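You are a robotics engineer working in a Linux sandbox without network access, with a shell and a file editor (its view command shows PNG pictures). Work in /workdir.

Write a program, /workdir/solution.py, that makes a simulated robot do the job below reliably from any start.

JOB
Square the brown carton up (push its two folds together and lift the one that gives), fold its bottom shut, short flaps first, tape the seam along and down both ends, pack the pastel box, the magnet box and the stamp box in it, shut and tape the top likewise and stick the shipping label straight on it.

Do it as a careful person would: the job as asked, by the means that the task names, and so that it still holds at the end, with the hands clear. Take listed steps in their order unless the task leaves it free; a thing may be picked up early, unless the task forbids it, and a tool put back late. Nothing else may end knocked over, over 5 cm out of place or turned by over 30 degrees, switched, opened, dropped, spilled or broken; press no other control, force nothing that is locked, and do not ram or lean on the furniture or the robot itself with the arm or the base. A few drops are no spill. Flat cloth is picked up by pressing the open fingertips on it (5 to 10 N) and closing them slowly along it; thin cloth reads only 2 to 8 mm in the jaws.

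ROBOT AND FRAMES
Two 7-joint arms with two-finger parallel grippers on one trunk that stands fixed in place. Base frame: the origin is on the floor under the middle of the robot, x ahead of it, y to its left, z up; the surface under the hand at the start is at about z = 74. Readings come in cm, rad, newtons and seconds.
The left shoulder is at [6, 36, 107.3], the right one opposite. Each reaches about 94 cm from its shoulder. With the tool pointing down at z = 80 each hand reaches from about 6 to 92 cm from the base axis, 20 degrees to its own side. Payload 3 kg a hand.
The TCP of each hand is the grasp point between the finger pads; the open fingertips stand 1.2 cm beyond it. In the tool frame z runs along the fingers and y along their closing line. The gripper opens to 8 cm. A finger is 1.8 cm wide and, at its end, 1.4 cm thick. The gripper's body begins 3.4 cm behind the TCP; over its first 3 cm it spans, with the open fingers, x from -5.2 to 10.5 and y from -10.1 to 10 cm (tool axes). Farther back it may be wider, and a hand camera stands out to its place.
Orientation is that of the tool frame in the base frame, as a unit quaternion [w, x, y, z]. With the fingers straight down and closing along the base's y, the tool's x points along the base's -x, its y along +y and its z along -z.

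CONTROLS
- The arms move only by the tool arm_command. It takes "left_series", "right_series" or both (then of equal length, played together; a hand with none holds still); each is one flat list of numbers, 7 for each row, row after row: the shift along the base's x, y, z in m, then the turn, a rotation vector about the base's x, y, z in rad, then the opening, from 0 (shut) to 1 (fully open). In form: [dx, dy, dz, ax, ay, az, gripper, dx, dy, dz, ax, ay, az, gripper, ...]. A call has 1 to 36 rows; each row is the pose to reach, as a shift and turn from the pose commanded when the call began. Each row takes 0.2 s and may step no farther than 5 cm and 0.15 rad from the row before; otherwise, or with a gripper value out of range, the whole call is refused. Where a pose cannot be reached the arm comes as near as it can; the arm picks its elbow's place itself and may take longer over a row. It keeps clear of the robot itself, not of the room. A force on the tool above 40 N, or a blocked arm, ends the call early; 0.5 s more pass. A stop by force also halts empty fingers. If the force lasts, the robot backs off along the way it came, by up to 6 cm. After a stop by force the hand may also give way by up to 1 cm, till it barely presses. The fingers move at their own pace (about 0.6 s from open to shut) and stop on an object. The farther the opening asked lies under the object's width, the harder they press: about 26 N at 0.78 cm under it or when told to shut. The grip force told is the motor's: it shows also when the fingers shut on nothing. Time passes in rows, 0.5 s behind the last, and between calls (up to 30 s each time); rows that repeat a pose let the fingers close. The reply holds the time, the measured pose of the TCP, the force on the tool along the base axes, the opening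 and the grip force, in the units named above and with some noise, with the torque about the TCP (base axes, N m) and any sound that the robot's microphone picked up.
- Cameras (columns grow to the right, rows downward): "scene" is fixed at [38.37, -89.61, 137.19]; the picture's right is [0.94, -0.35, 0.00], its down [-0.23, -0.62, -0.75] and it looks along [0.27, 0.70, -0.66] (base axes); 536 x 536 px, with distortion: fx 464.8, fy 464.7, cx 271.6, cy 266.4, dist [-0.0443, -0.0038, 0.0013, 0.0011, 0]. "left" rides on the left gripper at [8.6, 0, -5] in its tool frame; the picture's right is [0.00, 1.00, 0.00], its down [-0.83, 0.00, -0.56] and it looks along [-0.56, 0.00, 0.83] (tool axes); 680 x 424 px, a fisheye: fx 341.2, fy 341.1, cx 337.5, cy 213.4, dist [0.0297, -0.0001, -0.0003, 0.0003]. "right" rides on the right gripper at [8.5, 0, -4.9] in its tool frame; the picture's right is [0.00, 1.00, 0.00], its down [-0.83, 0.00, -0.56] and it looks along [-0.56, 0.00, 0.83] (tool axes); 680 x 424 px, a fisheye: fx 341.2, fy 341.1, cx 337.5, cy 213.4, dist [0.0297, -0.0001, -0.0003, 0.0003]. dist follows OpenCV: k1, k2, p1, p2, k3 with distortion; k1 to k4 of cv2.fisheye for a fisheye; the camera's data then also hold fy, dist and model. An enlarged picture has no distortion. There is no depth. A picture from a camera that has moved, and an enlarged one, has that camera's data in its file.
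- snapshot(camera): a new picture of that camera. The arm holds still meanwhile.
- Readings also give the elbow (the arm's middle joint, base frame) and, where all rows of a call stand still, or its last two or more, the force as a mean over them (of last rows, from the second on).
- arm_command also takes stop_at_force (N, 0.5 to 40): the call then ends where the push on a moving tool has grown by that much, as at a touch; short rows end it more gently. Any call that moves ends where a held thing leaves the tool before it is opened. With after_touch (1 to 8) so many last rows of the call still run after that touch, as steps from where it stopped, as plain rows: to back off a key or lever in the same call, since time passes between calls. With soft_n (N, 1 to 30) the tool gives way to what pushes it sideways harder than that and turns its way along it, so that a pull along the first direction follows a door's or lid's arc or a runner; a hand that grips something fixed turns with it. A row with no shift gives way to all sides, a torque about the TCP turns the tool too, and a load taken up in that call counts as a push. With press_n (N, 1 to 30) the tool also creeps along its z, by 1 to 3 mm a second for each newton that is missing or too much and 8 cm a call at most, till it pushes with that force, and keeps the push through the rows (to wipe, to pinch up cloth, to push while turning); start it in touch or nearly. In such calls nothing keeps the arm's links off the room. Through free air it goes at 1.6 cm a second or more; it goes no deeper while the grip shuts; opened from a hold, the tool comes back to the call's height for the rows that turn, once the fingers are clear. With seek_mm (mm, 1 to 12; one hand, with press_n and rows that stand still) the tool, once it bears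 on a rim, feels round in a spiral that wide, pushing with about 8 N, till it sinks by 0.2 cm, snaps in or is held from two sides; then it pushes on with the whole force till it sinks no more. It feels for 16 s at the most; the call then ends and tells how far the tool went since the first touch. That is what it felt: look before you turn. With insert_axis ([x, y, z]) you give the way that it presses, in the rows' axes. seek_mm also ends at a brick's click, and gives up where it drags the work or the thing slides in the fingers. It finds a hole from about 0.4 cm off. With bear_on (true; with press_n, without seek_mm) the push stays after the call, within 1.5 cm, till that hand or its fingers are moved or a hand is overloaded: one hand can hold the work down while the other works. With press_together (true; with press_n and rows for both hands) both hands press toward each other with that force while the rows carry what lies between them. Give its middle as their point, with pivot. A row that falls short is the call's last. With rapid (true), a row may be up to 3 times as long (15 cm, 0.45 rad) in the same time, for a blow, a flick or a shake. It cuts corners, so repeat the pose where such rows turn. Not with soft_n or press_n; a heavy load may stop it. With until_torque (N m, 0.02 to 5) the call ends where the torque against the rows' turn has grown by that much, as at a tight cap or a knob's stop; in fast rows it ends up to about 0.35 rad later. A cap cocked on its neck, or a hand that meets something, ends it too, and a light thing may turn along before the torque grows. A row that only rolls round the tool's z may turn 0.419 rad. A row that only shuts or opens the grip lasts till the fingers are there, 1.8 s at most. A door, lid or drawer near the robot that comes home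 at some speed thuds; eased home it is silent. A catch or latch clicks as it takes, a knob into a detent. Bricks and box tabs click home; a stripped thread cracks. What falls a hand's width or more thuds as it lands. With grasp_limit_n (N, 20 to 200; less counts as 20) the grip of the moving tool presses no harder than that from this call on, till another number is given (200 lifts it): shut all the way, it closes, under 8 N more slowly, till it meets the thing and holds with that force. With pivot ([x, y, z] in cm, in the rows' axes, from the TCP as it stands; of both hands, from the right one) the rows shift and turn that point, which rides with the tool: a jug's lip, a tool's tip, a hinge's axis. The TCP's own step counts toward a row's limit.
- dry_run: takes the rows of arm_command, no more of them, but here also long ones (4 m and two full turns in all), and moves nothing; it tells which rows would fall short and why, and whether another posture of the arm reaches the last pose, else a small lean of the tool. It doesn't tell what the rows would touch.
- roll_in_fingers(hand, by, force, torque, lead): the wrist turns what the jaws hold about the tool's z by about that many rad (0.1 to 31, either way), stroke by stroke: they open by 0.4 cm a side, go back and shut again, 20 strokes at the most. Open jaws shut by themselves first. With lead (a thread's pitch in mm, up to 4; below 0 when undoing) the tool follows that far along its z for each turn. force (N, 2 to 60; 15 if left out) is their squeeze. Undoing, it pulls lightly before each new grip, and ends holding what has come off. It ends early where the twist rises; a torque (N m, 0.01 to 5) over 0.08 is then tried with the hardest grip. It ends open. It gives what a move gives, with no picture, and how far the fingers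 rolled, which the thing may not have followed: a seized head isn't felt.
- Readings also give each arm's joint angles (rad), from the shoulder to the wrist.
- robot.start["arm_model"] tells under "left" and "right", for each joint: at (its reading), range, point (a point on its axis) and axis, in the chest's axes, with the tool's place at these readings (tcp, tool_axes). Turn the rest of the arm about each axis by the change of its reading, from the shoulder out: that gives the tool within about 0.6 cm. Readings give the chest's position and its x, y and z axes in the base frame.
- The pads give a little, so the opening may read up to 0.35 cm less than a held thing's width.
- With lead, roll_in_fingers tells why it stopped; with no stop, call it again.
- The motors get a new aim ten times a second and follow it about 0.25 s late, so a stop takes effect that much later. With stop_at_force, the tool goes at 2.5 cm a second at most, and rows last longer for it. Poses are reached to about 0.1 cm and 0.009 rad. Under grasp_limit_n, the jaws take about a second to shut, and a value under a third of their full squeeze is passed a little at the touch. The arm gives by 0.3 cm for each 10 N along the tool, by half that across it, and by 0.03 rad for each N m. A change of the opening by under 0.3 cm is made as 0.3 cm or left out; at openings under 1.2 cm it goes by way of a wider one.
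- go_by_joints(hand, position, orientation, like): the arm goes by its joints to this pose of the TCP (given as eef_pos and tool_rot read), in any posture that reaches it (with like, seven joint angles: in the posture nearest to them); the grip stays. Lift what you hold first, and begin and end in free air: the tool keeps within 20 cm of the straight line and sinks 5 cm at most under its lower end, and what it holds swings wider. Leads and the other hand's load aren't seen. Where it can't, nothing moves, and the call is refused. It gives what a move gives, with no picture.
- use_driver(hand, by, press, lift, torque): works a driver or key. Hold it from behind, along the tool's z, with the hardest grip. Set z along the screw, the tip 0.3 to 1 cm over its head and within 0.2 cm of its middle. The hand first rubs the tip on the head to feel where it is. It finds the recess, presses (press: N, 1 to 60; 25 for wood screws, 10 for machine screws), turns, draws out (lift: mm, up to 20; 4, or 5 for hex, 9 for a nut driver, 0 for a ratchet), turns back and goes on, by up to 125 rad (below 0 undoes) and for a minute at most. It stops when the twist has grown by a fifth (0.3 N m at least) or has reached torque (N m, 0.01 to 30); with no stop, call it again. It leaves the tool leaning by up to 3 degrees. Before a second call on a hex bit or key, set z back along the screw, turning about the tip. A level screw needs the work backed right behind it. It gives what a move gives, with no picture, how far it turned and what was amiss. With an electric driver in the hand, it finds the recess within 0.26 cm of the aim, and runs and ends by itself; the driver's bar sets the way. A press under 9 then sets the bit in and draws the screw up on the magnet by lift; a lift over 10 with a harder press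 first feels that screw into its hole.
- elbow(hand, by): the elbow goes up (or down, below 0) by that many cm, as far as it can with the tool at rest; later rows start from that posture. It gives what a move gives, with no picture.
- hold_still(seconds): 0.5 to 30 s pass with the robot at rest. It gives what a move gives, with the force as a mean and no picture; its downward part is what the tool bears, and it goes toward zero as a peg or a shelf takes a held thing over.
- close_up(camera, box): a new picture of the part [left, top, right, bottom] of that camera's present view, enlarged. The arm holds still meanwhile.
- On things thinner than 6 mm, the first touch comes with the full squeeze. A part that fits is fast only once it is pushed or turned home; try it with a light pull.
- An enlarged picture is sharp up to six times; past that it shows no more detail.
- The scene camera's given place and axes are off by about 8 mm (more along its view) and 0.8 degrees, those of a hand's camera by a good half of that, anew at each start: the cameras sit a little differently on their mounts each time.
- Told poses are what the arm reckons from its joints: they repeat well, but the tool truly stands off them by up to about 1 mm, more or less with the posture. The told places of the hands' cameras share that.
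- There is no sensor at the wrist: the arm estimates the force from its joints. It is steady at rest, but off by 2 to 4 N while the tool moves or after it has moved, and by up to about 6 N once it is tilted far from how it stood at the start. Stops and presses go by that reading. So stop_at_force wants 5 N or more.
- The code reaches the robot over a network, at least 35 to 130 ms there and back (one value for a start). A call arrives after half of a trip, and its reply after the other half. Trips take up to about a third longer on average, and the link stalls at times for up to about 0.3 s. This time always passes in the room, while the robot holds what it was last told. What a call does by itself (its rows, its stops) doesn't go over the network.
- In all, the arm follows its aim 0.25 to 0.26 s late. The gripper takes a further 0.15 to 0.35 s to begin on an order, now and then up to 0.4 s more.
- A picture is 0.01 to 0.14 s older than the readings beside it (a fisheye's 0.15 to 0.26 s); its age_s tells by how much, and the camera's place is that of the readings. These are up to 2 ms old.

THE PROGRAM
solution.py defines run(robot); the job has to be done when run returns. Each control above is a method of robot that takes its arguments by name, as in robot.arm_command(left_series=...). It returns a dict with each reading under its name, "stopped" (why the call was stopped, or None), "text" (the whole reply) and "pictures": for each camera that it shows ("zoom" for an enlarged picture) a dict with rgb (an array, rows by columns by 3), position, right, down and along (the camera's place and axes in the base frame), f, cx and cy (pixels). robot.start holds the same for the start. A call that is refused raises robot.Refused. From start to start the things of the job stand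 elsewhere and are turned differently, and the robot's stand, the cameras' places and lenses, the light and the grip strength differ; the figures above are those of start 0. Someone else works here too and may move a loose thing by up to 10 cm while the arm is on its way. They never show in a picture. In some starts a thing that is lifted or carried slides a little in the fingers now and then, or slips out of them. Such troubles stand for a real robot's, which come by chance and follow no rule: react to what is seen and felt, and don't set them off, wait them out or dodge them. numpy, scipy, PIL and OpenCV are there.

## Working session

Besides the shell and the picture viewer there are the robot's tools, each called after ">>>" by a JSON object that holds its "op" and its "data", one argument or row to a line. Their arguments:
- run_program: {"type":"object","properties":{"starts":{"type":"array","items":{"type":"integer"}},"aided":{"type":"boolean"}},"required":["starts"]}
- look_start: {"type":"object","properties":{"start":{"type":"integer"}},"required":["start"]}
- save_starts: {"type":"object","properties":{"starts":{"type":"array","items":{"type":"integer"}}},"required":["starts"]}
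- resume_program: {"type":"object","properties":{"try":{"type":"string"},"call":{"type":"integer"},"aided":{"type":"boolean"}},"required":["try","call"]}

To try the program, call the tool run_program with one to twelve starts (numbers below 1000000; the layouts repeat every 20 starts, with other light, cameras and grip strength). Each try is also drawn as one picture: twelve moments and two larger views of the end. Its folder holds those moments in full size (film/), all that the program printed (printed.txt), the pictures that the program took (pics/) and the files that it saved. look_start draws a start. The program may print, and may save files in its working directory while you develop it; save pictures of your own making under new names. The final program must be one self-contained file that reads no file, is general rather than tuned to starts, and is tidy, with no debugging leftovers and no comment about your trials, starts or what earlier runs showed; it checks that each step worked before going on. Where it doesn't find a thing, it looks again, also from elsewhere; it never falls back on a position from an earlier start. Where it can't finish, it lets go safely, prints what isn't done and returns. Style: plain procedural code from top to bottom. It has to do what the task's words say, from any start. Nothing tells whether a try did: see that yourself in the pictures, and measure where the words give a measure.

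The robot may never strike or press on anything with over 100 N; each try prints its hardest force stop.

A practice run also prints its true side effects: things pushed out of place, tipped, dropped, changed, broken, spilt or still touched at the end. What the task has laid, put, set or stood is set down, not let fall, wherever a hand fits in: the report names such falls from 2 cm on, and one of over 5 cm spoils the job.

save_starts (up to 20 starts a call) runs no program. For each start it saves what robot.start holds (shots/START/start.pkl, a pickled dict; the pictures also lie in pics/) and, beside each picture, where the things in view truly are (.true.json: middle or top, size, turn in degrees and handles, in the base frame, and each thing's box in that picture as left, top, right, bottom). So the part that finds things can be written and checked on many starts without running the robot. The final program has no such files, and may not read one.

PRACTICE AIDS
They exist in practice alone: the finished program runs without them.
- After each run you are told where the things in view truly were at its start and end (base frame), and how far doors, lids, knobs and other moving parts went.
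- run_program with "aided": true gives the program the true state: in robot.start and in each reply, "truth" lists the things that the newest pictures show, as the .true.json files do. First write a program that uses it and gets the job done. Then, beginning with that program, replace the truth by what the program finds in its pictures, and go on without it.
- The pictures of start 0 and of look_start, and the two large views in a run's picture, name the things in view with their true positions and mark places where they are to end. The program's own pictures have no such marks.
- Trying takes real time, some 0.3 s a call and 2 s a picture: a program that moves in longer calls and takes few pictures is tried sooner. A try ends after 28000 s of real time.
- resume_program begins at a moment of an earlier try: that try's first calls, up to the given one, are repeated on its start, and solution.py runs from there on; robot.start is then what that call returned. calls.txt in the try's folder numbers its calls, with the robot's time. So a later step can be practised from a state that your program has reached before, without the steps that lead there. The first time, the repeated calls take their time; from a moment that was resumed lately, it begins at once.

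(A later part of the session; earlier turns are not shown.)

```bash
cd /workdir; cat src/b_see.py src/c_find.py
```

```text
# ---------------------------------------------------------------- cameras

BOX_FACES = np.array([[[s * (k == 0) + a * (k == 1) + b * (k == 2), s * (k == 1) + a * (k == 2) + b * (k == 0),
                        s * (k == 2) + a * (k == 0) + b * (k == 1)] for a, b in ((-1, -1), (1, -1), (1, 1), (-1, 1))]
                      for k in range(3) for s in (-1, 1)], float)


def block(low, high):
    """The six faces of a block between two corners."""
    low, high = V(*low), V(*high)
    return (low + high) / 2 + BOX_FACES * (high - low) / 2


def drum(x, y, radius, low, high):
    """The side and top faces of an upright cylinder."""
    a = np.arange(17) * 22.5
    rim = [np.column_stack([x + radius * cos(a), y + radius * sin(a), np.full(17, z)]) for z in (low, high)]
    i = np.arange(16)
    return np.vstack([np.stack([rim[0][i], rim[0][i + 1], rim[1][i + 1], rim[1][i]], 1),
                      rim[1][np.column_stack([i, i + 1, 14 - i, 15 - i])[:7]]])


def snap(hand):
    """A picture from a hand's camera, with the hand's pose at that moment."""
    wait(0.5)
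    picture = dict(note(S['robot'].snapshot(camera=hand))['pictures'][hand])
    picture.update(hand=hand, tool=ori(hand), tcp=pos(hand), opening=width(hand))
    return picture


def camera_of(picture, mount=None):
    """The camera's place and axes, corrected for how it truly sits on its mount."""
    mount = S['mount'][picture['hand']] if mount is None else mount
    axes = np.column_stack([picture['right'], picture['down'], picture['along']])
    return picture['position'] + picture['tool'] @ mount[:3], axes @ turn_by(np.radians(mount[3:]))


def project(picture, points, camera=None):
    eye, axes = camera or camera_of(picture)
    d = (points - eye) @ axes
    r = np.hypot(d[..., 0], d[..., 1]) + 1e-9
    t = np.minimum(np.arctan2(r, d[..., 2]), 1.6)
    k1, k2, k3, k4 = picture['dist']
    scale = t * (1 + t * t * (k1 + t * t * (k2 + t * t * (k3 + t * t * k4)))) / r
    return V(picture['cx'], picture['cy']) + V(picture['f'], picture['fy']) * d[..., :2] * scale[..., None]


def sample(picture, image, points):
    """The values of an image of the picture's size at a grid of points in the room."""
    uv = project(picture, points).astype(np.float32)
    return cv2.remap(image, uv[..., 0], uv[..., 1], cv2.INTER_LINEAR)


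def silhouette(picture, faces, camera=None):
    t = np.linspace(0, 1, 6, endpoint=False)[:, None]
    rings = faces[:, :, None] * (1 - t) + np.roll(faces, -1, 1)[:, :, None] * t
    mask = np.zeros(picture['rgb'].shape[:2], np.uint8)
    for ring in project(picture, rings.reshape(len(faces), -1, 3), camera):
        cv2.fillPoly(mask, [np.round(ring * 16).astype(np.int32)], 1, shift=4)
    return mask


def free_view(picture):
    """1 where the hand's own fingers and the lens's rim do not hide the room."""
    if 'free' not in picture:
        w = picture['opening'] / 2
        parts = [block((-1.3, s * (w - 0.3), -1.5), (1.3, s * (w + 2.0), 1.6)) for s in (1, -1)]
        parts += [block((-1.5, s * (w - 0.3), -3.8), (1.5, s * (w + 3.2), -1.0)) for s in (1, -1)]
        parts += [block((-2.3, -10.5, -4.4), (2.3, 10.5, -3.2))]
        hidden = silhouette(picture, to_base((picture['tcp'], picture['tool']), np.vstack(parts)))
        rows, cols = np.indices(hidden.shape)
        hidden[np.hypot(cols - picture['cx'], rows - picture['cy']) > 1.1 * picture['f']] = 1
        picture['free'] = (1 - hidden).astype(np.float32)
    return picture['free']


def colours(picture):
    """Log ratios red/green and green/blue without the camera's colour cast, and the green level."""
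    rgb = cv2.GaussianBlur(picture['rgb'].astype(np.float32), (0, 0), 0.9) + 4
    cast = S['cast'][picture['hand']].astype(np.float32)
    return np.log(rgb[..., 0] / rgb[..., 1]) - cast[0], np.log(rgb[..., 1] / rgb[..., 2]) - cast[1], rgb[..., 1]


def evidence(picture, kind):
    """For each pixel, from -1 to 1, how much it looks like a kind of surface."""
    rg, gb, level = colours(picture)
    brown = rg - 0.55 * gb

    def all_of(*tests):
        return np.clip(np.min(tests, 0), -1, 1)

    def any_of(*tests):
        return np.max(tests, 0)

    def wood():
        return all_of((-0.042 - brown) / 0.02, (gb - 0.25) / 0.08, (0.75 - gb) / 0.1, (rg + 0.05) / 0.04)

    def cardboard():
        return all_of((brown + 0.042) / 0.02, (gb - 0.2) / 0.08, (0.25 - brown) / 0.08)

    def tape():
        return all_of((gb - 0.65) / 0.15, (rg - 0.3) / 0.08, (0.8 - rg) / 0.1)

    def white(share):
        lit = np.percentile(level[::4, ::4], 80)
        return all_of((0.22 - np.abs(gb)) / 0.08, (0.2 - np.abs(rg)) / 0.08, (level / lit - share) / 0.1)

    kinds = {'wood': wood, 'tape': tape, 'cardboard': cardboard,
             'table': lambda: any_of(wood(), all_of((level - 220) / 15, (gb - 0.08) / 0.05)),
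             'carton': lambda: any_of(cardboard(), tape()),
             'red': lambda: all_of((brown - 0.25) / 0.15, (rg - 0.35) / 0.1, (0.45 - np.abs(gb)) / 0.1),
             'thing': lambda: -any_of(all_of((gb - 0.22) / 0.1, (0.8 - gb) / 0.12, (rg + 0.03) / 0.08), cardboard()),
             'card': lambda: white(0.62),
             'label': lambda: white(0.72),
             'dark': lambda: all_of((0.1 - gb) / 0.1, (0.1 - rg) / 0.1, (rg + 0.35) / 0.1, (125 - level) / 20),
             'teal': lambda: all_of((-0.25 - rg) / 0.12, (0.3 - np.abs(gb)) / 0.1),
             'yellow': lambda: all_of((-0.2 - brown) / 0.06, (gb - 0.54) / 0.1, (0.27 - np.abs(rg)) / 0.05),
             'purple': lambda: all_of((-0.15 - gb) / 0.12, (rg - 0.08) / 0.08)}
    return (kinds[kind]() * free_view(picture)).astype(np.float32)


def table_grid(step, z=TABLE):
    x, y = np.meshgrid(np.arange(15, 100, step), np.arange(-90, 45, step), indexing='ij')
    return np.stack([x, y, np.full_like(x, z)], -1)


def plan_map(pictures, kind, z, step=0.5):
    """How much of a kind of surface shows on a level plane, from 0 to 1, and that plane's grid."""
    grid = table_grid(step, z)
    seen = sum(sample(p, free_view(p), grid) for p in pictures)
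    return sum(sample(p, np.maximum(evidence(p, kind), 0), grid) for p in pictures) / (seen + 0.5), grid


def learn_cast(pictures):
    """Sets each camera's colour cast from the wood of the table."""
    grid = table_grid(1.0)[20:60, 20:100]
    for hand in HANDS:
        S['cast'][hand] = np.zeros(2)
        rg, gb, red, free = np.hstack([[sample(p, im, grid).ravel() for im in
                                        colours(p)[:2] + (p['rgb'][..., 0].astype(np.float32), free_view(p))]
                                       for p in pictures if p['hand'] == hand])
        warm = (free > 0.99) & (red < 250) & (gb > 0.2) & (gb < 0.7) & (rg > 0.05) & (rg < 0.35)
        need(warm.sum() > 200, 'the table is not in view')
        brown = rg - 0.55 * gb
        wood = warm & (brown < np.percentile(brown[warm], 15) + 0.035)
        S['cast'][hand] = V(np.median(rg[wood]) - 0.18, np.median(gb[wood]) - 0.45)


def grain_matches(pictures, step, reach):
    """Pairs of places at which two pictures show the same patch of the table's grain."""
    grid, half, maps = table_grid(step), int(2.2 / step), []
    for p in pictures:
        grey = np.log(sample(p, p['rgb'][..., 1:].astype(np.float32).mean(2), grid) + 10)
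        near = np.linalg.norm(grid - p['position'], axis=-1) < 1.55 * (p['position'][2] - TABLE)
        wood = cv2.blur(sample(p, evidence(p, 'wood'), grid), (7, 7)) > 0.2
        usable = cv2.erode((wood & near).astype(np.uint8), np.ones((2 * half + 9,) * 2, np.uint8))
        maps.append((cv2.GaussianBlur(grey, (0, 0), 0.9) - cv2.GaussianBlur(grey, (0, 0), 5), usable))
    far, pairs = half + int(reach / step), []
    for i, j in zip(*np.triu_indices(len(pictures), 1)):
        for r, c in np.argwhere((maps[i][1] & maps[j][1])[far:-far:half, far:-far:half]) * half + far:
            fit = cv2.matchTemplate(maps[j][0][r - far:r + far + 1, c - far:c + far + 1],
                                    maps[i][0][r - half:r + half + 1, c - half:c + half + 1], cv2.TM_CCOEFF_NORMED)
            a, b = np.unravel_index(np.argmax(fit), fit.shape)
            if fit[a, b] < 0.55 or not (0 < a < len(fit) - 1 and 0 < b < len(fit) - 1):
                continue
            n = fit[a - 1:a + 2, b - 1:b + 2].astype(float)
            mixed = (n[0, 0] + n[2, 2] - n[0, 2] - n[2, 0]) / 4
            bend = -np.array([[n[0, 1] + n[2, 1] - 2 * n[1, 1], mixed], [mixed, n[1, 0] + n[1, 2] - 2 * n[1, 1]]])
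            if np.linalg.eigvalsh(bend)[0] > 0.008:
                peak = V(a, b) + np.linalg.solve(bend, V(n[2, 1] - n[0, 1], n[1, 2] - n[1, 0]) / 2) - (far - half)
                weight = np.linalg.cholesky(bend / (1.05 - n[1, 1])).T / step
                pairs.append((i, j, grid[r, c], grid[r, c] + V(*peak, 0) * step, weight))
    return pairs


def calibrate(pictures):
    """Finds how both cameras sit on their mounts, so that all pictures agree on the table's grain."""
    for reach in (2.5, 0.7):
        pairs = grain_matches(pictures, 0.13, reach)
        need(len(pairs) > 40, 'too little of the table is in view to check the cameras')
        first, second, here, there, weight = (np.array(column) for column in zip(*pairs))
        eyes, axes = (np.array(column) for column in zip(*[camera_of(p) for p in pictures]))
        rays = [(k, np.einsum('ni,nij->nj', q - eyes[k], axes[k])) for k, q in ((first, here), (second, there))]

        def misfit(mounts):
            cameras = [camera_of(p, mounts.reshape(2, 6)[HANDS.index(p['hand'])]) for p in pictures]
            eye, ax = (np.array(column) for column in zip(*cameras))
            spots = []
            for k, ray in rays:
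                d = np.einsum('nij,nj->ni', ax[k], ray)
                spots.append(eye[k, :2] + d[:, :2] * (TABLE - eye[k, 2:]) / d[:, 2:])
            return np.r_[np.einsum('nij,nj->ni', weight, spots[0] - spots[1]).ravel() * 3, mounts]

        mounts = least_squares(misfit, np.r_[S['mount']['left'], S['mount']['right']], loss='soft_l1').x
        mounts = least_squares(misfit, mounts, loss='cauchy').x
        S['mount'] = dict(zip(HANDS, mounts.reshape(2, 6)))


def climb(score, start, steps, rounds):
    """Pattern search for the highest score, with steps that are halved from round to round."""
    best, top = V(*start), score(V(*start))
    for size in 0.5 ** np.arange(rounds):
        moves = [k * size * step for step in np.diag(steps) if step.any() for k in (1, -1)]
        for _ in range(12):
            before = top
            for step in moves:
                value = score(best + step)
                if value > top:
                    best, top = best + step, value
            if top == before:
                break
    return best, top


def fit_shape(views, shape, starts, steps, rounds=6):
    """Fits (x, y, yaw, further sizes) of a shape to views, which are (picture, evidence) pairs.

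    Returns the fit and how well its silhouette is filled, from -1 to 1; evidence of 0 does not count.
    """
    cameras = [camera_of(picture) for picture, _ in views]

    def masks(q):
        faces = to_base(site(*q[:3]), shape(*q[3:]))
        return [silhouette(picture, faces, camera) for (picture, _), camera in zip(views, cameras)]

    def score(q):
        return sum(cv2.mean(seen, mask)[0] * cv2.countNonZero(mask) for (_, seen), mask in zip(views, masks(q)))

    starts = sorted(starts, key=lambda q: -score(V(*q)))[:3]
    best = max((climb(score, q, V(*steps), 2) for q in starts), key=lambda found: found[1])[0]
    best, top = climb(score, best, V(*steps) / 2, rounds - 1)
    area = sum(float((np.abs(seen) * mask).sum()) for (_, seen), mask in zip(views, masks(best)))
    return best, top / max(area, 300.0)


def views_of(pictures, kind):
    return [(p, evidence(p, kind)) for p in pictures]


def strongest(seen, grid, blur):
    """Where a plan map is strongest after blurring over so many cells."""
    return grid.reshape(-1, 3)[np.argmax(cv2.GaussianBlur(seen, (0, 0), blur))]


# ---------------------------------------------------------------- finding things

BOXES = {'pastel box': ('teal', (11.0, 4.8, 2.6)), 'magnet box': ('yellow', (8.2, 5.0, 3.2)),
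         'stamp box': ('purple', (6.6, 4.6, 3.6))}
FLAT = V(12.65, 18.55)      # half sizes of the flat carton: bottom to top flaps, fold to fold
HALF = V(11.36, 7.85)       # half sizes of the standing carton
FLAP = 7.5
BOTTOM_UP, TOP_UP = 17.88, 10.5     # the carton's height with the uppermost flaps shut
UPRIGHT, SPLAYED, SHUT = V(0, 0, 0, 0), V(-70, -70, -17, -17), V(90, 90, 90, 90)
LABEL = V(5.7, 3.8)         # half sizes of the label
LABEL_HEIGHT = 7.5
CARD_LEAN = 31


def slab(half, low, high):
    return block((-half[0], -half[1], low), (half[0], half[1], high))


def find_table(pictures):
    """The table top's near, right and left edge."""
    seen, grid = plan_map(pictures, 'table', TABLE)
    solid = cv2.morphologyEx((seen > 0.4).astype(np.uint8), cv2.MORPH_OPEN, np.ones((5, 5), np.uint8))
    _, parts, stats, _ = cv2.connectedComponentsWithStats(solid)
    top = grid[(parts > 0) & (stats[parts, cv2.CC_STAT_AREA] > 0.25 * stats[1:, cv2.CC_STAT_AREA].max())]
    near = np.percentile(top[:, 0], 1)
    return (near, *np.percentile(top[top[:, 0] < near + 25, 1], [0.3, 99.7]))


def on_table(pictures, kind, height):
    """The plan map of a kind of surface at a height over the table, without what lies beside the table."""
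    seen, grid = plan_map(pictures, kind, TABLE + height)
    near, right, left = S['table']
    return seen * ((grid[..., 0] > near - 3) & (grid[..., 1] > right) & (grid[..., 1] < left)), grid


def find_card(pictures):
    """The middle of the instruction card's foot."""
    face = V((0, -21, 0), (0, 21, 0), (10 * sin(CARD_LEAN), 21, 10 * cos(CARD_LEAN)),
             (10 * sin(CARD_LEAN), -21, 10 * cos(CARD_LEAN)))
    starts = [(x, y, 0) for x in np.arange(S['table'][0] + 30, 96, 4) for y in np.arange(-45, 0, 7)]
    views = [(p, np.minimum(evidence(p, 'thing') * 0.4 + np.maximum(evidence(p, 'card'), 0) * 0.6, 1)) for p in pictures]
    place, fill = fit_shape(views, lambda: face[None], starts, (3, 4, 4), 5)
    return place if fill > 0.3 else None


def lying_shape(angle):
    """The carton on one long wall, its walls opened to this angle."""
    rise = V(0, -15 * cos(angle), 15 * sin(angle) + 0.45)
    ring = V((0, -3.55, 0.15), (0, 18.55, 0.15))
    ring = np.vstack([ring, ring[::-1] + rise])
    after, end = np.roll(ring, -1, 0), X * FLAT[0]
    return np.stack([ring - end, ring + end, after + end, after - end], 1)


def find_flat(pictures):
    """The flat carton. Its x runs from the bottom to the top flaps; the slots lie toward its +y."""
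    x, y, _ = strongest(*on_table(pictures, 'cardboard', 1), 14)
    starts = [(x, y, yaw) for yaw in range(-80, 100, 15)]
    place, fill = fit_shape(views_of(pictures, 'cardboard'), lambda: lying_shape(2), starts, (2, 2, 4))
    if fill < 0.6:
        return None
    along, across = np.meshgrid(np.r_[-11:-6:0.5, 6:11:0.5], np.arange(2.3, 4.7, 0.1))
    depth = []
    for s in (1, -1):
        points = to_base(site(*place), np.stack([along, s * across, np.full_like(along, 1.2)], -1))
        lines = [np.log(sample(p, p['rgb'][..., 1].astype(np.float32), points) + 5).mean(1) for p in pictures
                 if sample(p, free_view(p), points).min() > 0.9]
        depth.append(np.mean([np.median(line) - line.min() for line in lines] or [0]))
    return V(*place[:2], wrap(place[2] + 180 * np.argmax(depth)))


def find_lying(pictures, near):
    """The lying carton near a place: (x, y, yaw, angle of its walls) and how well it fits."""
    starts = [(*near[:3], angle) for angle in (2, 30, 62)]
    return fit_shape(views_of(pictures, 'cardboard'), lying_shape, starts, (2, 2, 4, 8), 7)


def standing_shape(top, angle, *flaps):
    """The standing carton; the flaps are the long ones at +y and -y and the short ones at +x and -x."""
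    wall, end = V(cos(angle), sin(angle), 0) * HALF[1], X * HALF[0]
    sides = ((wall, end, Y, top - 0.2), (-wall, end, -Y, top - 0.2),
             (end, wall, V(sin(angle), -cos(angle), 0), top - 0.6), (-end, wall, V(-sin(angle), cos(angle), 0), top - 0.6))
    faces = [V(wall + end, wall - end, -wall - end, end - wall) + Z * (top - 0.6)]
    for (middle, half, outward, height), flap in zip(sides, flaps):
        hinge, short = middle + Z * height, half - unit(half) * 0.45
        edge = hinge + FLAP * (Z * cos(flap) - outward * sin(flap))
        faces += [V(middle - half, middle + half, hinge + half, hinge - half), V(hinge - short, hinge + short, edge + short, edge - short)]
    return V(*faces)


def find_standing(pictures, near, top, flaps, angle=None):
    """The standing carton near a place: (x, y, yaw, angle of its walls, four flaps) and how well it fits."""
    steps = (1.5, 1.5, 4, 6 * (angle is not None), 10, 10, 10, 10)
    return fit_shape(views_of(pictures, 'carton'), lambda *q: standing_shape(top, *q), [(*near[:3], angle or 90, *flaps)], steps)


def lying_gun(x, y, yaw, face):
    """The tape gun's frame. It lies flat on its side plate (face 1), or on its roll with the handle tipped down."""
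    p, R = site(x, y, yaw, face)
    return (p, R) if face > 0 else (p + R @ V(0.25, 0, -0.2), R @ rot(Y, -4.7))


def gun_shape(face):
    """What shows red of the tape gun: its handle and its hub, both partly hidden when the side plate is up."""
    if face > 0:
        return np.vstack([block((-15.1, -2.8, 1.7), (-2.4, -0.8, 4.4)), drum(3.65, 0.85, 3.6, 5.35, 5.45)])
    faces = np.vstack([block((-15.1, -2.8, 1.7), (-4.4, -0.8, 4.4)), block((1.4, 2.5, 5.2), (5.9, 3.9, 5.3))])
    return to_frame(site(0, 0, 0), to_base(lying_gun(0, 0, 0, face), faces))


def find_gun(pictures):
    """The tape gun's (x, y, yaw, face); its x runs from the handle to the roller."""
    pictures = [p for p in pictures if p['hand'] == 'right']
    x, y, _ = strongest(*on_table(pictures, 'red', 5), 4)
    for face, marks in ((1, [(3.7, 0.85)]), (-1, [(-12, 1.8), (-9.5, 1.8), (-7, 1.8), (3.7, -3.2)])):
        starts = [(*(V(x, y, 0) - rot(Z, yaw) @ V(*mark, 0))[:2], yaw) for yaw in range(-180, 180, 10) for mark in marks]
        shape = gun_shape(face)
        place, fill = fit_shape(views_of(pictures, 'red'), lambda: shape, starts, (1, 1, 4))
        if fill > 0.6:
            return V(*place, face)
    return None


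def find_box(pictures, name, near=None, floor=0.0):
    """A box's (x, y, yaw) and its length, width and height as it lies. Cardboard may hide a part of it."""
    colour, size = BOXES[name]
    x, y = strongest(*on_table(pictures, colour, 2.5), 5)[:2] if near is None else near[:2]
    views, own = [], [evidence(p, colour) for p in pictures]
    for p, coloured in zip(pictures, own):
        others = np.max([evidence(p, c) for c, _ in BOXES.values() if c != colour] + [evidence(p, 'red'), evidence(p, 'dark')], 0)
        seen = np.maximum(evidence(p, 'thing') - np.maximum(others, 0), coloured)
        views.append((p, seen * ((seen > 0) | (evidence(p, 'cardboard') < 0))))
    starts = [(x + dx, y + dy, yaw) for yaw in range(0, 180, 20) for dx, dy in ((0, 0), (2, 0), (-2, 0), (0, 2), (0, -2))]
    shape = slab(V(*size) / 2, floor, floor + size[2])
    place, fill = fit_shape(views, lambda: shape, starts, (1, 1, 8))
    masks = [silhouette(p, to_base(site(*place), shape)) for p in pictures]
    shown = max((mask * (seen > 0)).sum() / (mask.sum() + 1) for (_, seen), mask in zip(views, masks))
    coloured = max((mask * (seen > 0)).sum() / (mask.sum() + 1) for seen, mask in zip(own, masks))
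    return (place, V(*size)) if fill > 0.5 and shown > 0.55 and coloured > 0.04 else None


def shows_inside(pictures, B, name):
    """Whether a box's colour shows through the mouth of the open carton."""
    mouth = to_base(B, slab(HALF - 0.5, TOP_UP - 0.5, TOP_UP - 0.5)[4:5])
    return sum((silhouette(p, mouth) * (evidence(p, BOXES[name][0]) > 0.3)).sum()
               * (np.linalg.norm(p['position'] - to_base(B, Z * 5)) / p['f']) ** 2 for p in pictures) > 4


def seam_covered(pictures, B, top):
    """Whether the seam differs in colour or gloss from the flaps beside it all along."""
    x, y = np.meshgrid(np.arange(-9.5, 9.6, 1.9), np.arange(-6.5, 6.6, 0.5), indexing='ij')
    points, aside = to_base(B, np.stack([x, y, np.full_like(x, top)], -1)), np.abs(y[0])
    contrast = 0
    for p in pictures:
        rg, gb, level = colours(p)
        for values in (sample(p, image, points) for image in (rg, gb, np.log(level) / 2)):
            contrast = contrast + np.abs(np.median(values[:, aside < 1.3], 1) - np.median(values[:, aside > 3.9], 1))
    return contrast.min() > 0.13


def find_sheet(pictures, x, y, height):
    """The label lying level near (x, y) at a height over the table, or None."""
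    starts = [(x, y, yaw) for yaw in range(0, 180, 15)]
    sheet = slab(LABEL, height, height)[4:5]
    views = [(p, cv2.morphologyEx(evidence(p, 'label'), cv2.MORPH_CLOSE, np.ones((5, 5), np.uint8))) for p in pictures]
    place, fill = fit_shape(views, lambda: sheet, starts, (1.5, 1.5, 6))
    return place if fill > 0.6 else None


def find_label(pictures):
    """The label on its feeder; its x points from the end that stands out into the feeder."""
    dark, grid = on_table(pictures, 'dark', 6)
    x, y, _ = strongest(cv2.GaussianBlur(dark, (0, 0), 8) * on_table(pictures, 'label', LABEL_HEIGHT)[0], grid, 6)
    place = find_sheet(pictures, x, y, LABEL_HEIGHT)
    if place is None:
        return None
    body = block((-3.3, -6, 0), (8.5, 6, LABEL_HEIGHT))
    views = views_of(pictures, 'dark')
    dark = [sum((e * silhouette(p, to_base(site(*place[:2], place[2] + k), body))).sum() for p, e in views) for k in (0, 180)]
    return V(*place[:2], wrap(place[2] + 180 * np.argmax(dark)))
```

```bash
cd /workdir; cat src/d_clear.py src/e_ways.py
```

```text
# ---------------------------------------------------------------- keeping clear

BODY_BALLS = V(*[(0, y, z, 2.2) for y in np.linspace(-8.2, 8.2, 7) for z in (-5.6, -8.6)], (-3.4, 0, -6.6, 2.2),
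               (5.5, 0, -7.5, 1.6), (9.8, 0, -7.1, 2.1), (0, 0, -14, 4.8), (0, 0, -20, 5.4))


def hand_balls(p, R, opening):
    """A hand as balls (x, y, z, radius); the first four are its fingers."""
    fingers = [(0, s * (opening / 2 + out), z, r) for s in (1, -1) for out, z, r in ((0.7, 0.3, 1.0), (1.3, -2, 1.6))]
    balls = np.vstack([fingers, BODY_BALLS])
    return np.column_stack([to_base((p, R), balls[:, :3]), balls[:, 3]])


def arm_balls(elbow, wrist):
    return V(*[(*(wrist + (elbow - wrist) * t), 6.0) for t in (0, 0.2, 0.4, 0.6, 0.8, 1)])


def obstacles(*leave_out):
    """What stands about, as blocks (frame, low corner, high corner)."""
    card, gun, label = (site(*S[name]) for name in ('card', 'gun', 'label'))
    things = {'card': [((card[0], card[1] @ rot(Y, CARD_LEAN)), (0, -21, 0), (8, 21, 31))],
              'trunk': [(site(0, 0, 0), (-8, -25, 26), (8, 25, 45)), (site(0, 0, 0), (-3, -3, -70), (3, 3, 26))],
              'gun': [(gun, (-15.4, -2.9, 0), (-2, -0.7, 4.5)), (gun, (-3.5, -4.6, 0), (9.2, 6.3, 5.8)),
                      (gun, (9, -6.3, 0), (15.4, 0, 5.8))],
              'label': [(label, (-3.4, -6, 0), (8.6, 6, LABEL_HEIGHT)), (label, (-5.7, -3.8, 7), (0, 3.8, LABEL_HEIGHT))]}
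    for name, (place, size) in S['boxes'].items():
        things[name] = [(site(*place), (-size[0] / 2, -size[1] / 2, 0), (size[0] / 2, size[1] / 2, size[2]))]
    return [part for name, parts in things.items() if name not in leave_out for part in parts]


def carton_blocks(B, flaps=SPLAYED):
    """The carton with its top open, as blocks."""
    blocks = [(B, (*-HALF, 0), (*HALF, TOP_UP))]
    for yaw, out, half, flap in zip((90, -90, 0, 180), HALF[[1, 1, 0, 0]], HALF[[0, 0, 1, 1]], flaps):
        hinge = to_base(B, rot(Z, yaw) @ V(out, 0, TOP_UP - 0.4))
        blocks.append(((hinge, B[1] @ rot(Z, yaw) @ rot(Y, -flap)), (-0.3, -half, 0), (0.3, half, FLAP)))
    return blocks


def crowding(balls, blocks, margin):
    """Grows as balls come nearer to blocks than the margin."""
    total = 0.0
    for B, low, high in blocks:
        local = to_frame(B, balls[:, :3])
        out = np.maximum(V(*low) - local, local - V(*high))
        gap = (np.linalg.norm(np.maximum(out, 0), axis=1) + np.minimum(out.max(1), 0) - balls[:, 3]).min()
        total += max(0.0, margin - gap) ** 2
    return total


def burden(ways, blocks, margin=2.0):
    """How awkward way points are: strain of the arms, and nearness to the table, to blocks and to each other."""
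    total = 0.0
    for points in zip(*ways.values()):
        arms = []
        for hand, (p, R, opening) in zip(ways, points):
            strain, _, elbow, wrist = posture(hand, p, R)
            balls = hand_balls(p, R, opening)
            if elbow is not None:
                balls = np.vstack([balls, arm_balls(elbow, wrist)])
            low = (balls[4:, 2] - balls[4:, 3] - TABLE)[balls[4:, 0] + balls[4:, 3] > S['table'][0]].min(initial=9)
            total += max(0.0, strain - 0.7) + crowding(balls, blocks, margin) + max(0.0, 1.5 - low) ** 2
            arms.append(balls[-8:])
        if len(arms) == 2:
            gap = np.linalg.norm(arms[0][:, None, :3] - arms[1][:, :3], axis=2) - arms[0][:, 3:] - arms[1][:, 3]
            total += max(0.0, 4 - gap.min()) ** 2
    return total


def outline_balls(B, half, heights):
    """The upright sides of a block on the table, as small balls."""
    t = np.linspace(-1, 1, 15)[:, None]
    ring = np.vstack([k * V(*a) + t * V(*b) for a, b in (((1, 0), (0, 1)), ((0, 1), (1, 0))) for k in (1, -1)]) * half
    points = np.vstack([np.column_stack([ring, np.full(len(ring), z)]) for z in heights])
    return np.column_stack([to_base(B, points), np.zeros(len(points))])


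# ---------------------------------------------------------------- the hands' ways about the carton
# A standing carton's frame has x along its long walls. The left hand works on its +y side (s = 1)
# or at its +x end, the right hand (s = -1) opposite. top is the height of the carton once the flaps
# that are uppermost are shut; a flap's angle is 0 upright and 90 shut.

BOTTOM_WALLS, OPEN_WALLS, TOP_WALLS = (15, 30), (14, 45), (8.5, 28)     # height and lean of sliding hands
LABEL_ASIDE = 3.3           # from the seam to the label's middle
FINGER = 0.92               # half a finger's width


def pair(ways_of):
    return {hand: ways_of(s) for hand, s in SIDES}


def sideways(s, lean):
    """Fingers down, their narrow side toward the carton's middle and leaning so much toward it."""
    return rot(X, -s * lean) @ down(-s * 90)


def fold_ways(F, angle=2):
    """Squeezes the flat carton's folds, lifts one, opens the carton past square and lays it back."""
    def way(s, lift_a, lift_c, lean_a, lean_c, squeeze, up):
        lift_c = max(lift_c, angle - 4)
        a = V(0, 22 * cos(lift_a) - 3.5, 22 * sin(lift_a) + 0.35 + up)
        c = V(0, -15 * cos(lift_c) - 3.5, 15 * sin(lift_c) + 0.35 + up)
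        skew = (lift_a - lift_c) / 2
        out = V(0, cos(skew), sin(skew)) * 0.35 * sin((lift_a + lift_c) / 2) - unit(a - c) * squeeze
        R = sideways(s, lean_a if s > 0 else lean_c)
        p = a + out - R @ V(-FINGER, 0, 0.9) if s > 0 else c - out - R @ V(-FINGER, 0, 0.55)
        return to_base(F, np.maximum(p, (-99, -99, TIP + 0.17))), F[1] @ R, 5

    stages = ((0, 0, 0, 0, -1.1, 0), (0, 0, 0, 0, 0.4, 0), (3, 0, 0, 0, 0.6, 0.1), (6, 0, 0, 0, 0.6, 0.15),
              (13, 0, 0, 0, 0.6, 0.15), (18, 6, 0, 0, 0.3, 0.1), (24, 16, 0, 0, 0.2, 0.2), (32, 28, 0, 5, 0.2, 0.2),
              (45, 45, 5, 12, 0.15, 0.2), (54, 54, 9, 16, 0.15, 0.2), (62.5, 62.5, 14, 20, 0.15, 0.2),
              (50, 58, 11, 16, 0.15, 0), (36, 54, 11, 12, 0.15, 0), (22, 54, 13, 10, 0.15, 0),
              (10, 56, 15, 8, 0.15, 0), (2, 58, 15, 8, 0.15, 0.1), (2, 54, 15, 8, -1.5, 0.3))
    return pair(lambda s: [way(s, *stage) for stage in stages])


def pinch_way(B, s, wall, angle, back=0.0, lift=0.0, opening=0):
    """Pinches a long flap of the standing carton, the left hand the one at y = wall; the walls meet at this angle."""
    R = rot(Z, -90) @ sideways(s, 28)
    p = V(s * (7.5 + wall * 7.5 * cos(angle)), s * wall * (7.5 * sin(angle) + 0.18), 24.1 + lift)
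    return to_base(B, p - R[:, 2] * back), B[1] @ R, opening


def stand_up_ways(F, angle, B):
    """Takes the lying carton by its upper bottom flap and stands it on its top flaps."""
    height = 15 * sin(angle) + 0.62
    start = to_base(F, V(-11.45, 15.5 - 15 * cos(angle), height))
    end = to_base(B, V(8 - 7.5 * cos(angle + 4), -7.5 * sin(angle + 4) - 0.18, 24.15))
    R = F[1] @ frame(V(cos(30), -sin(30), 0), Y)
    swing = wrap(plan_of(B)[2] - 90 - plan_of(F)[2])
    ways = [(start - R[:, 2] * 7, R, 5), (start, R, 5), (start, R, 0)]
    for t in np.linspace(1 / 6, 1, 6):
        p = start + (end - start) * t
        p[2] = TABLE + 24.1 * sin(90 * t) + height * cos(90 * t) + 2
        ways.append((p, rot(Z, swing * t) @ rot(F[1][:, 1], 90 * t) @ R, 0))
    return {'left': ways + [(end, ways[-1][1], 0)]}


def short_flap_ways(B, top, splay):
    """One finger of each hand folds a short flap in and on past level, so that it stays down."""
    def ways(s):
        R = rot(Y, s * 10) @ down(-90)
        outside = -2.2 - FLAP * sin(splay)
        path = ((outside, 5.5, 5.4), (-0.2, 5.5, 5.4), (1.7, 5.2, 5.4), (3.4, 4.2, 5.4), (4.3, 2.4, 5.4), (3.0, 0.2, 4),
                (2.7, -1.6, 4), (2.0, -2.8, 4), (1.0, -3.3, 4), (2.6, -2.2, 4), (3.0, 3, 4), (1, 10, 4))
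        aside = 2.0 if top == BOTTOM_UP else 0.0
        return [tips_at(B, V(s * (11.15 - inward), aside, top - 0.6 + up) + s * R[:, 1] * reach, R, 8)
                for inward, up, reach in path]
    return pair(ways)


def flap_way(B, s, hinge, angle, out, lean=30, side=1, gap=0.0):
    """Fingertips against a flap, so far out from its hinge (y, z), from outside (side 1) or inside (-1)."""
    R = sideways(s, lean)
    normal = side * V(0, s * cos(angle), sin(angle))
    point = V(0, s * hinge[0], hinge[1]) + out * V(0, -s * sin(angle), cos(angle))
    return tips_at(B, point + normal * (0.18 + gap + FINGER * abs(R[:, 0] @ normal)), R, 8)


def splay_ways(B, hinge, deepest, lean):
    """Bends two opposite flaps outward."""
    def ways(s):
        def tip(angle, out, tilt, gap):
            return flap_way(B, s, hinge, -angle, out, tilt, -1, gap)
        bend = [tip(a, 5.7, lean * max(0, 1 - a / 90), max(0, lean - a) * 0.03) for a in np.linspace(0, deepest, 9)]
        return [tip(0, 5.9, lean, 2)] + bend + [tip(deepest * 0.75, 5.8, 2, 1.5), tip(deepest / 2, 6, 5, 3), tip(0, 13, lean, 0)]
    return pair(ways)


def splay_long_ways(B):
    return splay_ways(B, (7.67, TOP_UP - 0.1), 128, 25)


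def splay_short_ways(B):
    return splay_ways((B[0], rot(Z, -90) @ B[1]), (11.17, TOP_UP - 0.6), 38, 8)


def raise_long_ways(B, flaps):
    """Takes the splayed long flaps by their edges and folds them in."""
    def ways(s):
        def edge(angle, gap):
            R = sideways(s, np.interp(angle, (-70, -10), (0, 30)))
            point = V(0, s * (7.67 - FLAP * sin(angle)), TOP_UP - 0.2 + FLAP * cos(angle))
            return to_base(B, point + R[:, 0] * (1.1 + gap) + R[:, 2] * 0.6), B[1] @ R, 8
        start, hinge = flaps[0 if s > 0 else 1], (7.67, TOP_UP - 0.2)
        return ([edge(start, 1.8)] + [edge(a, 0) for a in np.linspace(start, -15, 5)]
                + [flap_way(B, s, hinge, a, 5.7 - a / 100) for a in range(0, 91, 15)]
                + [flap_way(B, s, hinge, a, out, gap=gap) for a, out, gap in ((70, 5, 1.5), (45, 5, 3), (0, 13, 4))])
    return pair(ways)


def shut_long_ways(B, top, angle):
    """Presses both long flaps shut, beyond the carton's middle."""
    ahead, hinge = (to_base(B, X * 4.5), B[1]), (7.67, top - 0.2)
    return pair(lambda s: [flap_way(ahead, s, hinge, angle - 10, 11, gap=3), flap_way(ahead, s, hinge, angle - 10, 5.5, gap=1)]
                + [flap_way(ahead, s, hinge, a, 5.7 - a / 100) for a in np.linspace(angle, 90, 7)])


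def press_way(B, top, x, y, up, yaw, lean=30, opening=8):
    """The left hand's fingertips on or over the shut flaps."""
    return tips_at(B, V(x, y, top + up + FINGER * sin(lean)), rot(Z, yaw) @ sideways(1, lean), opening)


def hold_way(B, top, aside, up):
    """One fingertip on each long flap, toward the end that is taped last."""
    return press_way(B, top, -5, aside, up, 45)


def steady_way(B, top, up):
    """Both fingertips beside the tape's way."""
    return press_way(B, top, 2, 6, up, 0, 45)


def wall_way(B, s, height, lean, gap):
    """The fingers' narrow sides against a long wall."""
    R = sideways(s, lean)
    return tips_at(B, V(0, s * (HALF[1] + gap + FINGER * cos(lean)), height), R, 8)


def tumble_way(B, s, spot, turned, gap, lift=0.0, slant=13):
    """The fingers' ends against a long wall, at a spot (x, z) of the carton that is being turned over."""
    T, slant = rot(Y, turned), slant * cos(turned)
    middle = HALF[0] * abs(sin(turned)) + 8.94 * abs(cos(turned)) + lift
    point = T @ V(spot[0], s * (HALF[1] + gap + 0.75 * abs(sin(slant))), spot[1] - 8.94) + Z * middle
    return tips_at(B, point, T @ sideways(s, 90 - slant), 8)


def tumble_ways(B, turned):
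    """A quarter turn end over end."""
    spot = (-4, 15.9 if turned == 0 else 8.9)
    stages = ([(turned, 2.0), (turned, -0.6)] + [(turned + a, -0.6, 1.5) for a in range(0, 91, 10)]
              + [(turned + 90, -0.6, 0.1), (turned + 90, 2.0)])
    return pair(lambda s: [tumble_way(B, s, spot, *stage) for stage in stages])


def box_grip(along, lean=15):
    """Fingers down across a box, leaning along it so that the camera is raised."""
    return frame(along * sin(lean) - Z * cos(lean), along)


def packing_way(B, x):
    """The lowest that the hand can go in the carton; off its middle the gripper's body stays over the rim."""
    return to_base(B, V(x, -0.3, 7.9 if x else 3.6)), box_grip(-B[1][:, 1]), 6


ROLLER, HUB = V(14.1, -5.0, 2.9), V(3.65, 0.85, 5.45)       # in the tape gun's frame
# The roller's way: along the carton, over its top, and the gun's swing.
TAPE_NEAR = ((5, 8, 5), (16, 8, 5), (14.5, -5, 5))
TAPE_UP = ((11.6, -5, 5), (11.6, -0.9, 5), (11.5, 0.6, 5))
TAPE_ALONG = ((10.7, 1, 5), (9, 1, 10), (4, 1, 15), (-4, 1, 20), (-10.5, 1, 30))
TAPE_ROUND = ((-11.3, 1.1, 45), (-12, 0.8, 58), (-12.4, 0.8, 62), (-13.1, -0.1, 62), (-13.2, -1.5, 60))
TAPE_CUT = ((-13, -5.2, 58), (-13.5, -5.2, 22), (-18, -4.6, 22), (-18, 12, 22))


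def gun_frame(B, top, x, up, swing, push=0.0):
    """The gun with its roller over the seam, pointing down but for a swing toward +x, and pushed on by so much."""
    R = rot(Y, -swing) @ np.column_stack([-Z, X, -Y])
    return to_base(B, V(x, 0, top + up) - R @ (ROLLER - X * push)), B[1] @ R


def gun_way(G, opening=0):
    return way_in(G, V(-4.6, -1.75, 2.9), rot(Y, -16) @ down(0), opening)


def turning_way(x, y, yaw, face, opening=0):
    """A grip on the lying gun that suits both its faces and leaves the handle's end to the other hand."""
    G = lying_gun(x, y, yaw, face)
    return to_base(G, V(-5.8, -1.75, 3.2)), G[1] * V(1, face, 1) @ down(180), opening


def label_grip(dip):
    """The fingers close upright on a level sheet that lies toward +x."""
    return frame(V(cos(dip), 0, -sin(dip)), Y)


def peel_ways(L):
    """The fingers close on the end of the label that stands out of the feeder, bend it up and draw it off."""
    stages = ((-10, 0.2, 4), (-4.15, 0.2, 4), (-4.15, 0.6, 2.6), (-4.2, 1.0, 1.3), (-4.2, 1.3, 0), (-7, 3, 0), (-13, 7, 0), (-13, 16, 0))
    return {'left': [tips_at(L, V(x, 0, LABEL_HEIGHT + up), label_grip(37), opening) for x, up, opening in stages]}


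def laying_ways(B):
    """Sets the label's far end on the carton, lowers the rest about it and lets go."""
    arc = [(5.7 - reach * cos(a), reach * sin(a), dip, 0)
           for a, reach, dip in ((48, 10.1, 37), (40, 10.1, 37), (30, 10, 37), (20, 9.9, 40), (14, 9.85, 45))]
    stages = [(-1, 16, 37, 0), (-0.9, 9.5, 37, 0), *arc, (-3.9, 2.2, 47, 1.3), (-7, 2.2, 47, 1.3), (-12, 6, 47, 1.3)]
    return {'left': [tips_at(B, V(x, LABEL_ASIDE, TOP_UP + up), label_grip(dip), opening) for x, up, dip, opening in stages]}


def home_ways(x, y):
    """Both hands high beside a place, their cameras toward it."""
    return pair(lambda s: [(V(x - 3, y + s * 21, TABLE + 35), sideways(s, 8), 8)])


# ---------------------------------------------------------------- choosing where to work
# Each *_burden tells how awkward a step would be with the carton at a place.

def every(ways, picks):
    return {hand: [points[i] for i in picks] for hand, points in ways.items()}


def room_burden(B, half=HALF, heights=(2,), overhang=0.0):
    """For the carton itself: near other things, or over the table's edge."""
    balls = outline_balls(B, half, heights)
    return 3 * crowding(balls, obstacles(), 2.5) + 3 * max(0.0, S['table'][0] - overhang - balls[:, 0].min()) ** 2


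def walls_burden(B, height, lean):
    return burden(pair(lambda s: [wall_way(B, s, height, lean, 1.5)]), obstacles()) + room_burden(B)


def opening_burden(F):
    return (burden(every(fold_ways(F), (0, 10)), obstacles(), 1.5) + room_burden(F, FLAT, (1,), 4) / 2
            + burden(every(stand_up_ways(F, 62, site(*plan_of(F)[:2], 90)), (0, 2)), obstacles()))


def standing_burden(F, B):
    return (burden(every(stand_up_ways(F, 62, B), (5, -1)), obstacles()) + room_burden(B, V(14, 7.5))
            + burden(pair(lambda s: [pinch_way(B, s, -1, angle, back=3) for angle in (64, 138)]), obstacles()))


def folding_burden(B):
    return (burden(pair(lambda s: [pinch_way(B, s, 1, angle, back=3) for angle in (90, 138)]), obstacles()) + walls_burden(B, *BOTTOM_WALLS)
            + burden(every(short_flap_ways(B, BOTTOM_UP, 0), (0, 8)), obstacles()))


def taping_burden(B, top):
    guns = [gun_frame(B, top, *stage) for stage in (*TAPE_NEAR[1:], TAPE_ROUND[3], TAPE_CUT[0], TAPE_CUT[2])]
    roll = V(*[(*to_base(G, V(3.7, 0.85, 2.9)), 5.8) for G in guns])
    return (burden({'right': [gun_way(G) for G in guns]}, obstacles('gun')) + crowding(roll, obstacles('gun'), 3)
            + burden({'left': [hold_way(B, top, 0, 0), steady_way(B, top, 0)]}, obstacles())
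            + walls_burden(B, top - 2.5, 30))


def tumbling_burden(B):
    return (sum(burden(every(tumble_ways(B, turned), (0, 7, 13)), obstacles()) for turned in (0, 90))
            + walls_burden(B, *OPEN_WALLS) + room_burden(B, V(14.5, 7.85), (4,), 3))


def box_grasp(name, place, carton):
    """The easier of the two ways to take a box that lies at a place beside the carton: (burden, way point)."""
    size = S['boxes'][name][1]
    blocks = obstacles(name) + carton
    lifting = crowding(outline_balls(site(*place), size[:2] / 2, (2, 10, 12, 14, 17)), carton, 1.5)
    ways = [(V(*place[:2], TABLE + size[2] + 0.15), box_grip(rot(Z, place[2] + k) @ X), min(8, size[1] + 2.0)) for k in (0, 180)]
    return min(((lifting + burden({'left': [way, raised(way, 6)]}, blocks, S['caution']), way) for way in ways), key=lambda choice: choice[0])


def packing_burden(B):
    ways = (every(splay_long_ways(B), (0, 9)), every(splay_short_ways(B), (0, 9)), {'left': [packing_way(B, 0)]},
            every(short_flap_ways(B, TOP_UP, 15), (0, 8)), every(raise_long_ways(B, SPLAYED), (0, 6)))
    return (sum(burden(w, obstacles()) for w in ways) + walls_burden(B, *OPEN_WALLS) + walls_burden(B, *TOP_WALLS)
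            + room_burden(B, V(11, 14.5), (7, 12), 9)
            + sum(crowding(V((*place[:2], TABLE + 10, 3)), carton_blocks(B), 9) for place, _ in S['boxes'].values()) / 25)


def labelling_burden(B):
    return (burden(every(laying_ways(B), (1, 8)), obstacles()) + walls_burden(B, *TOP_WALLS)
            + burden(every(peel_ways(site(*S['label'])), (0, 1, 6)), carton_blocks(B)[:1], 3))


def straying(q, start, yaw):
    """A mild wish to stay near the start, near the usual yaw and where both arms reach well."""
    return (0.006 * np.hypot(*(q - start)[:2]) ** 2 + 0.004 * (q[2] - yaw) ** 2
            + 0.012 * np.hypot(q[0] - 57, q[1] + 23) ** 2)


def best_place(burden_at, start, yaw):
    """The (x, y, yaw) near a start, and near the given yaw, where a step is least awkward."""
    return climb(lambda q: -burden_at(site(*q)) - straying(q, start, yaw), V(*start[:2], yaw), V(4, 4, 8), 3)[0]


def slide_path(start, first, second, yaw):
    """Between two flat hands the carton can only be shifted across and turned: shift, turn, shift."""
    middle = to_base(site(*start), Y * first)[:2]
    path = [V(*start), *(V(*middle, a) for a in np.linspace(start[2], yaw, 7))]
    return path + [V(*to_base(site(*path[-1]), Y * second)[:2], yaw)]


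def best_slide(burden_at, start, yaw, walls):
    def ease(q):
        path = [site(*p) for p in slide_path(start, *q)]
        return -(burden_at(path[-1]) + sum(walls_burden(B, *walls) for B in path[1::3]) / 2
                 + 0.004 * (q[0] ** 2 + q[1] ** 2) + straying(plan_of(path[-1]), start, yaw))
    return slide_path(start, *climb(ease, (0, 0, yaw), V(4, 4, 8), 3)[0])
```

```bash
cd /workdir; cat dev/x.py; cat runs/079_start5/log.txt | tail -30; cat dev/od.sh; cat dev/lg.sh; cat dev/h.py
```

```text
def x2():
    global VERBOSE
    L = site(*S['label'])
    hover({'left': [(to_base(L, X * -8), L[1] @ down(0), 8)], 'right': [(V(35, -58, HIGH), down(40), 8)]})
    S['label'] = search(find_label, 'the label', [snap('left')])
    L = site(*S['label']); ways = peel_ways(L)
    def t():
        r=S['robot'].snapshot(camera='left'); cv2.imwrite(f'see{len(SEEN)+1:02}.png', r['pictures']['left']['rgb'][60:400,170:510,::-1]); SEEN.append(0)
        s=see('shipping label',at=to_base(L,V(-3,0,8)),n=22)
        print(rd(to_frame(L,pos('left')+ori('left')[:,2]*TIP),2), rd(np.degrees(rotvec(ori('left')@aim('left')[1].T))), width('left'), rd(force('left')), s)
    approach(ways); print(move(part(ways, 1, 2), stop_at_force=8)); t()
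    move(part(ways, 2, 3), step=0.15); t()
    move(part(ways, 3, 4), step=0.15); t()
    move(part(ways, 4, 5), step=0.15); t()
    grip('left', 0)
    move(part(ways, 5, 6), step=0.9); t()
    move(part(ways, 6), step=0.9); t()
== 0 x2 at call 524 t=876
  #529 find_label: shippi [60.7,16.5,-11.2] err [0.1,0.1,0.8] z81.5 tilt0
True
   #537 close_  12.13 times; it has an f, cx and cy of its own
[-4.17,-0.05,7.65] [0.1,0.1,0.0] 3.99 [-3.6,-1.6,2.4] ([60.6, 16.4, 81.5], -102.0, 0)
   #540 close_  12.13 times; it has an f, cx and cy of its own
[-4.16,0.07,8.05] [0.1,0.1,0.0] 2.59 [-2.4,-1.6,1.3] ([60.6, 16.4, 81.6], -102.0, 0)
   #541 MOVED shipping l [60.6,16.4,81.5]>[60.7,16.4,82.1] yaw -102>-102 tilt 0
   #543 close_  12.13 times; it has an f, cx and cy of its own
[-4.16,0.0,8.51] [0.1,0.1,0.0] 1.29 [-0.5,-1.9,0.3] ([60.7, 16.4, 82.1], -102.0, 0)
   #544 MOVED shipping l [60.7,16.4,82.1]>[60.9,16.4,82.6] yaw -102>-102 tilt 0
   #546 close_  12.13 times; it has an f, cx and cy of its own
[-3.98,-0.01,8.98] [0.1,-0.4,-0.0] 0.03 [0.3,-2.0,4.1] ([60.9, 16.4, 82.6], -102.0, 0)
   #550 close_  12.13 times; it has an f, cx and cy of its own
[-7.04,-0.02,10.5] [0.1,0.1,0.0] 0.03 [-0.7,-2.6,1.7] ([57.9, 17.0, 83.4], -102.0, 18)
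   #553 close_  12.13 times; it has an f, cx and cy of its own
[-12.97,0.02,23.55] [0.1,0.1,0.0] 0.03 [-2.0,-1.8,2.0] ([50.8, 18.4, 94.2], -102.0, 49)
== end at call 553 t=906
#!/bin/bash
# only the odd lines
/workdir/dev/lg.sh "$@" | grep -v " fs: \|best_\|find_lying\|seam_covered: True\|shows_inside: True\|heard: snap$\|find_box.*err \[-\?0[.0-9]*,-\?0[.0-9]*,\|find_gun: red ta \[\|SLID red" | awk '/^==/{h=$0;next}{if(h){print h;h=""};print}' | cut -c1-${W:-175}
#!/bin/bash
# condensed log: lg.sh run [from-step]
f=$(ls -d /workdir/runs/$1 /workdir/runs/$1* 2>/dev/null | awk "{print length, \$0}" | sort -n | head -1 | cut -d" " -f2)/log.txt
awk -v s="${2:-0}" -v e="${3:-99}" '/^== [0-9]/{on=($2>=s && $2<=e)} on' $f | grep -v "heard: rip\|^  File\|^    [a-z~^]\|^Traceback\|^     " | sed 's/find_standing/fs/; s/the commanded pose is now the measured one//; s/out of reach, approached as far as the arm can/OOR/; s/\.0\b//g; s/(1 is at the shoulder)//; s/(the readings are from after the stop).*//' | cut -c1-190
import glob,pickle,json,time,sys
for _f in sorted(glob.glob('/workdir/src/[a-y]_*.py')): exec(compile(open(_f).read(),_f,'exec'))
def save(im,f='/workdir/pics/m.png'): cv2.imwrite(f,np.ascontiguousarray(np.clip(im,0,255).astype(np.uint8)[...,::-1] if im.ndim==3 else np.clip(im,0,255).astype(np.uint8)))
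def tile(ims,cols):
    ims=list(ims)+[np.zeros_like(ims[0])]*(-len(ims)%cols)
    return np.vstack([np.hstack(ims[i:i+cols]) for i in range(0,len(ims),cols)])
def surveys():
    for f in sorted(glob.glob('/workdir/runs/04[78]*/survey.pkl')):
        n=int(f.split('start')[1].split('/')[0]); S.clear(); S['mount']={h:np.zeros(6) for h in HANDS}; S['cast']={h:np.zeros(2) for h in HANDS}
        pics=pickle.load(open(f,'rb')); T={t['name']:t for p in pics for t in p['truth']}
        yield n,pics,T
def true_flat(T):
    t=T['brown carton']; yaw=t['yaw']+90; c=V(*t['centre'][:2],0)-rot(Z,yaw)@Y*7.5
    return V(c[0],c[1],yaw)
def true_place(t,dy=0): return V(*t['centre'][:2],t['yaw']+dy)
def err(a,b,per=360): return 'None' if a is None else '(%.2f %.2f %.1f)'%(a[0]-b[0],a[1]-b[1],wrap(a[2]-b[2],per))
def layout(n):
    T={}
    for c in ('left','right','scene'):
        d=json.load(open(f'/workdir/shots/{n%20}/pics/000_{c}.true.json'))
        d=d if isinstance(d,list) else d.get('things',d)
        T.update({t['name']:t for t in d})
    return T
_surveys=surveys
def surveys():
    for n,pics,T in _surveys(): yield n,pics,{**layout(n),**T}
def layouts():
    L=pickle.load(open('/workdir/dev/layouts.pkl','rb'))
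    if L[3]['gun'] is None: L[3]['gun']=V(53,-56,10); L[4]['gun']=V(53,-66,10)
    L[17]['card']=V(86,-24,-6); L[7]['card']=V(90,-27,5); L[9]['card']=V(72,-28,-7)
    return L
def px(p): p=np.asarray(p); return np.stack([(42-p[...,1])*2.6,(102-p[...,0])*2.6],-1).astype(np.int32)
def draw(im,place,lo,hi,col,t=1):
    cv2.polylines(im,[px(to_base(site(*place),[(lo[0],lo[1],0),(hi[0],lo[1],0),(hi[0],hi[1],0),(lo[0],hi[1],0)]))],True,col,t)
def draw_layout(n,l):
    im=np.full((240,300,3),255,np.uint8); cv2.putText(im,str(n),(4,16),0,0.5,(0,0,0),1)
    cv2.line(im,px(V(l['table'][0],42)).tolist(),px(V(l['table'][0],-80)).tolist(),(150,150,150))
    for s in (36,-36): cv2.circle(im,px(V(12,s)).tolist(),3,(0,0,0),-1)
    draw(im,l['card'],(0,-21),(16,21),(0,0,255)); draw(im,l['gun'],(-15.3,-2.9),(-2,-0.7),(255,0,0)); draw(im,l['gun'],(-3,-6.2),(15.3,6.2),(255,0,0))
    draw(im,l['flat'],-FLAT,FLAT,(160,110,50)); draw(im,l['label'],(-3.3,-6),(8.5,6),(0,0,0)); draw(im,l['label'],-LABEL,LABEL,(120,120,120))
    for b,c in zip(BOXES,((0,160,160),(200,180,0),(150,0,200))): draw(im,l[b],-V(*BOXES[b][1])/2,V(*BOXES[b][1])/2,c,2)
    cv2.rectangle(im,(0,0),(299,239),(0,0,0)); return im
def use_layout(l):
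    S.update(table=l['table'],card=l['card'],gun=l['gun'],label=l['label'],boxes={b:(l[b],BOXES[b][1]) for b in BOXES})
def load_log(run):
    S['mount'],S['cast'],S['table'],L,P=pickle.load(open(glob.glob(f'/workdir/runs/{run}*/log.pkl')[0],'rb'))
    S['P']={p['n']:dict(p,truth=t) for p,t in P}
    return [(l[0],[S['P'][n] for n in l[1]])+l[2:] for l in L]
def crop(p,c,half=9,n=240,im=None):
    uv=project(p,V(*c)); r=int(half*p['f']/np.linalg.norm(V(*c)-p['position']))
    M=np.float32([[n/2/r,0,n/2-uv[0]*n/2/r],[0,n/2/r,n/2-uv[1]*n/2/r]])
    return cv2.warpAffine(p['rgb'] if im is None else im,M,(n,n))
def ev_im(e): return np.dstack([np.clip(-e,0,1)*200,np.clip(e,0,1)*255,e*0]).astype(np.uint8)
```

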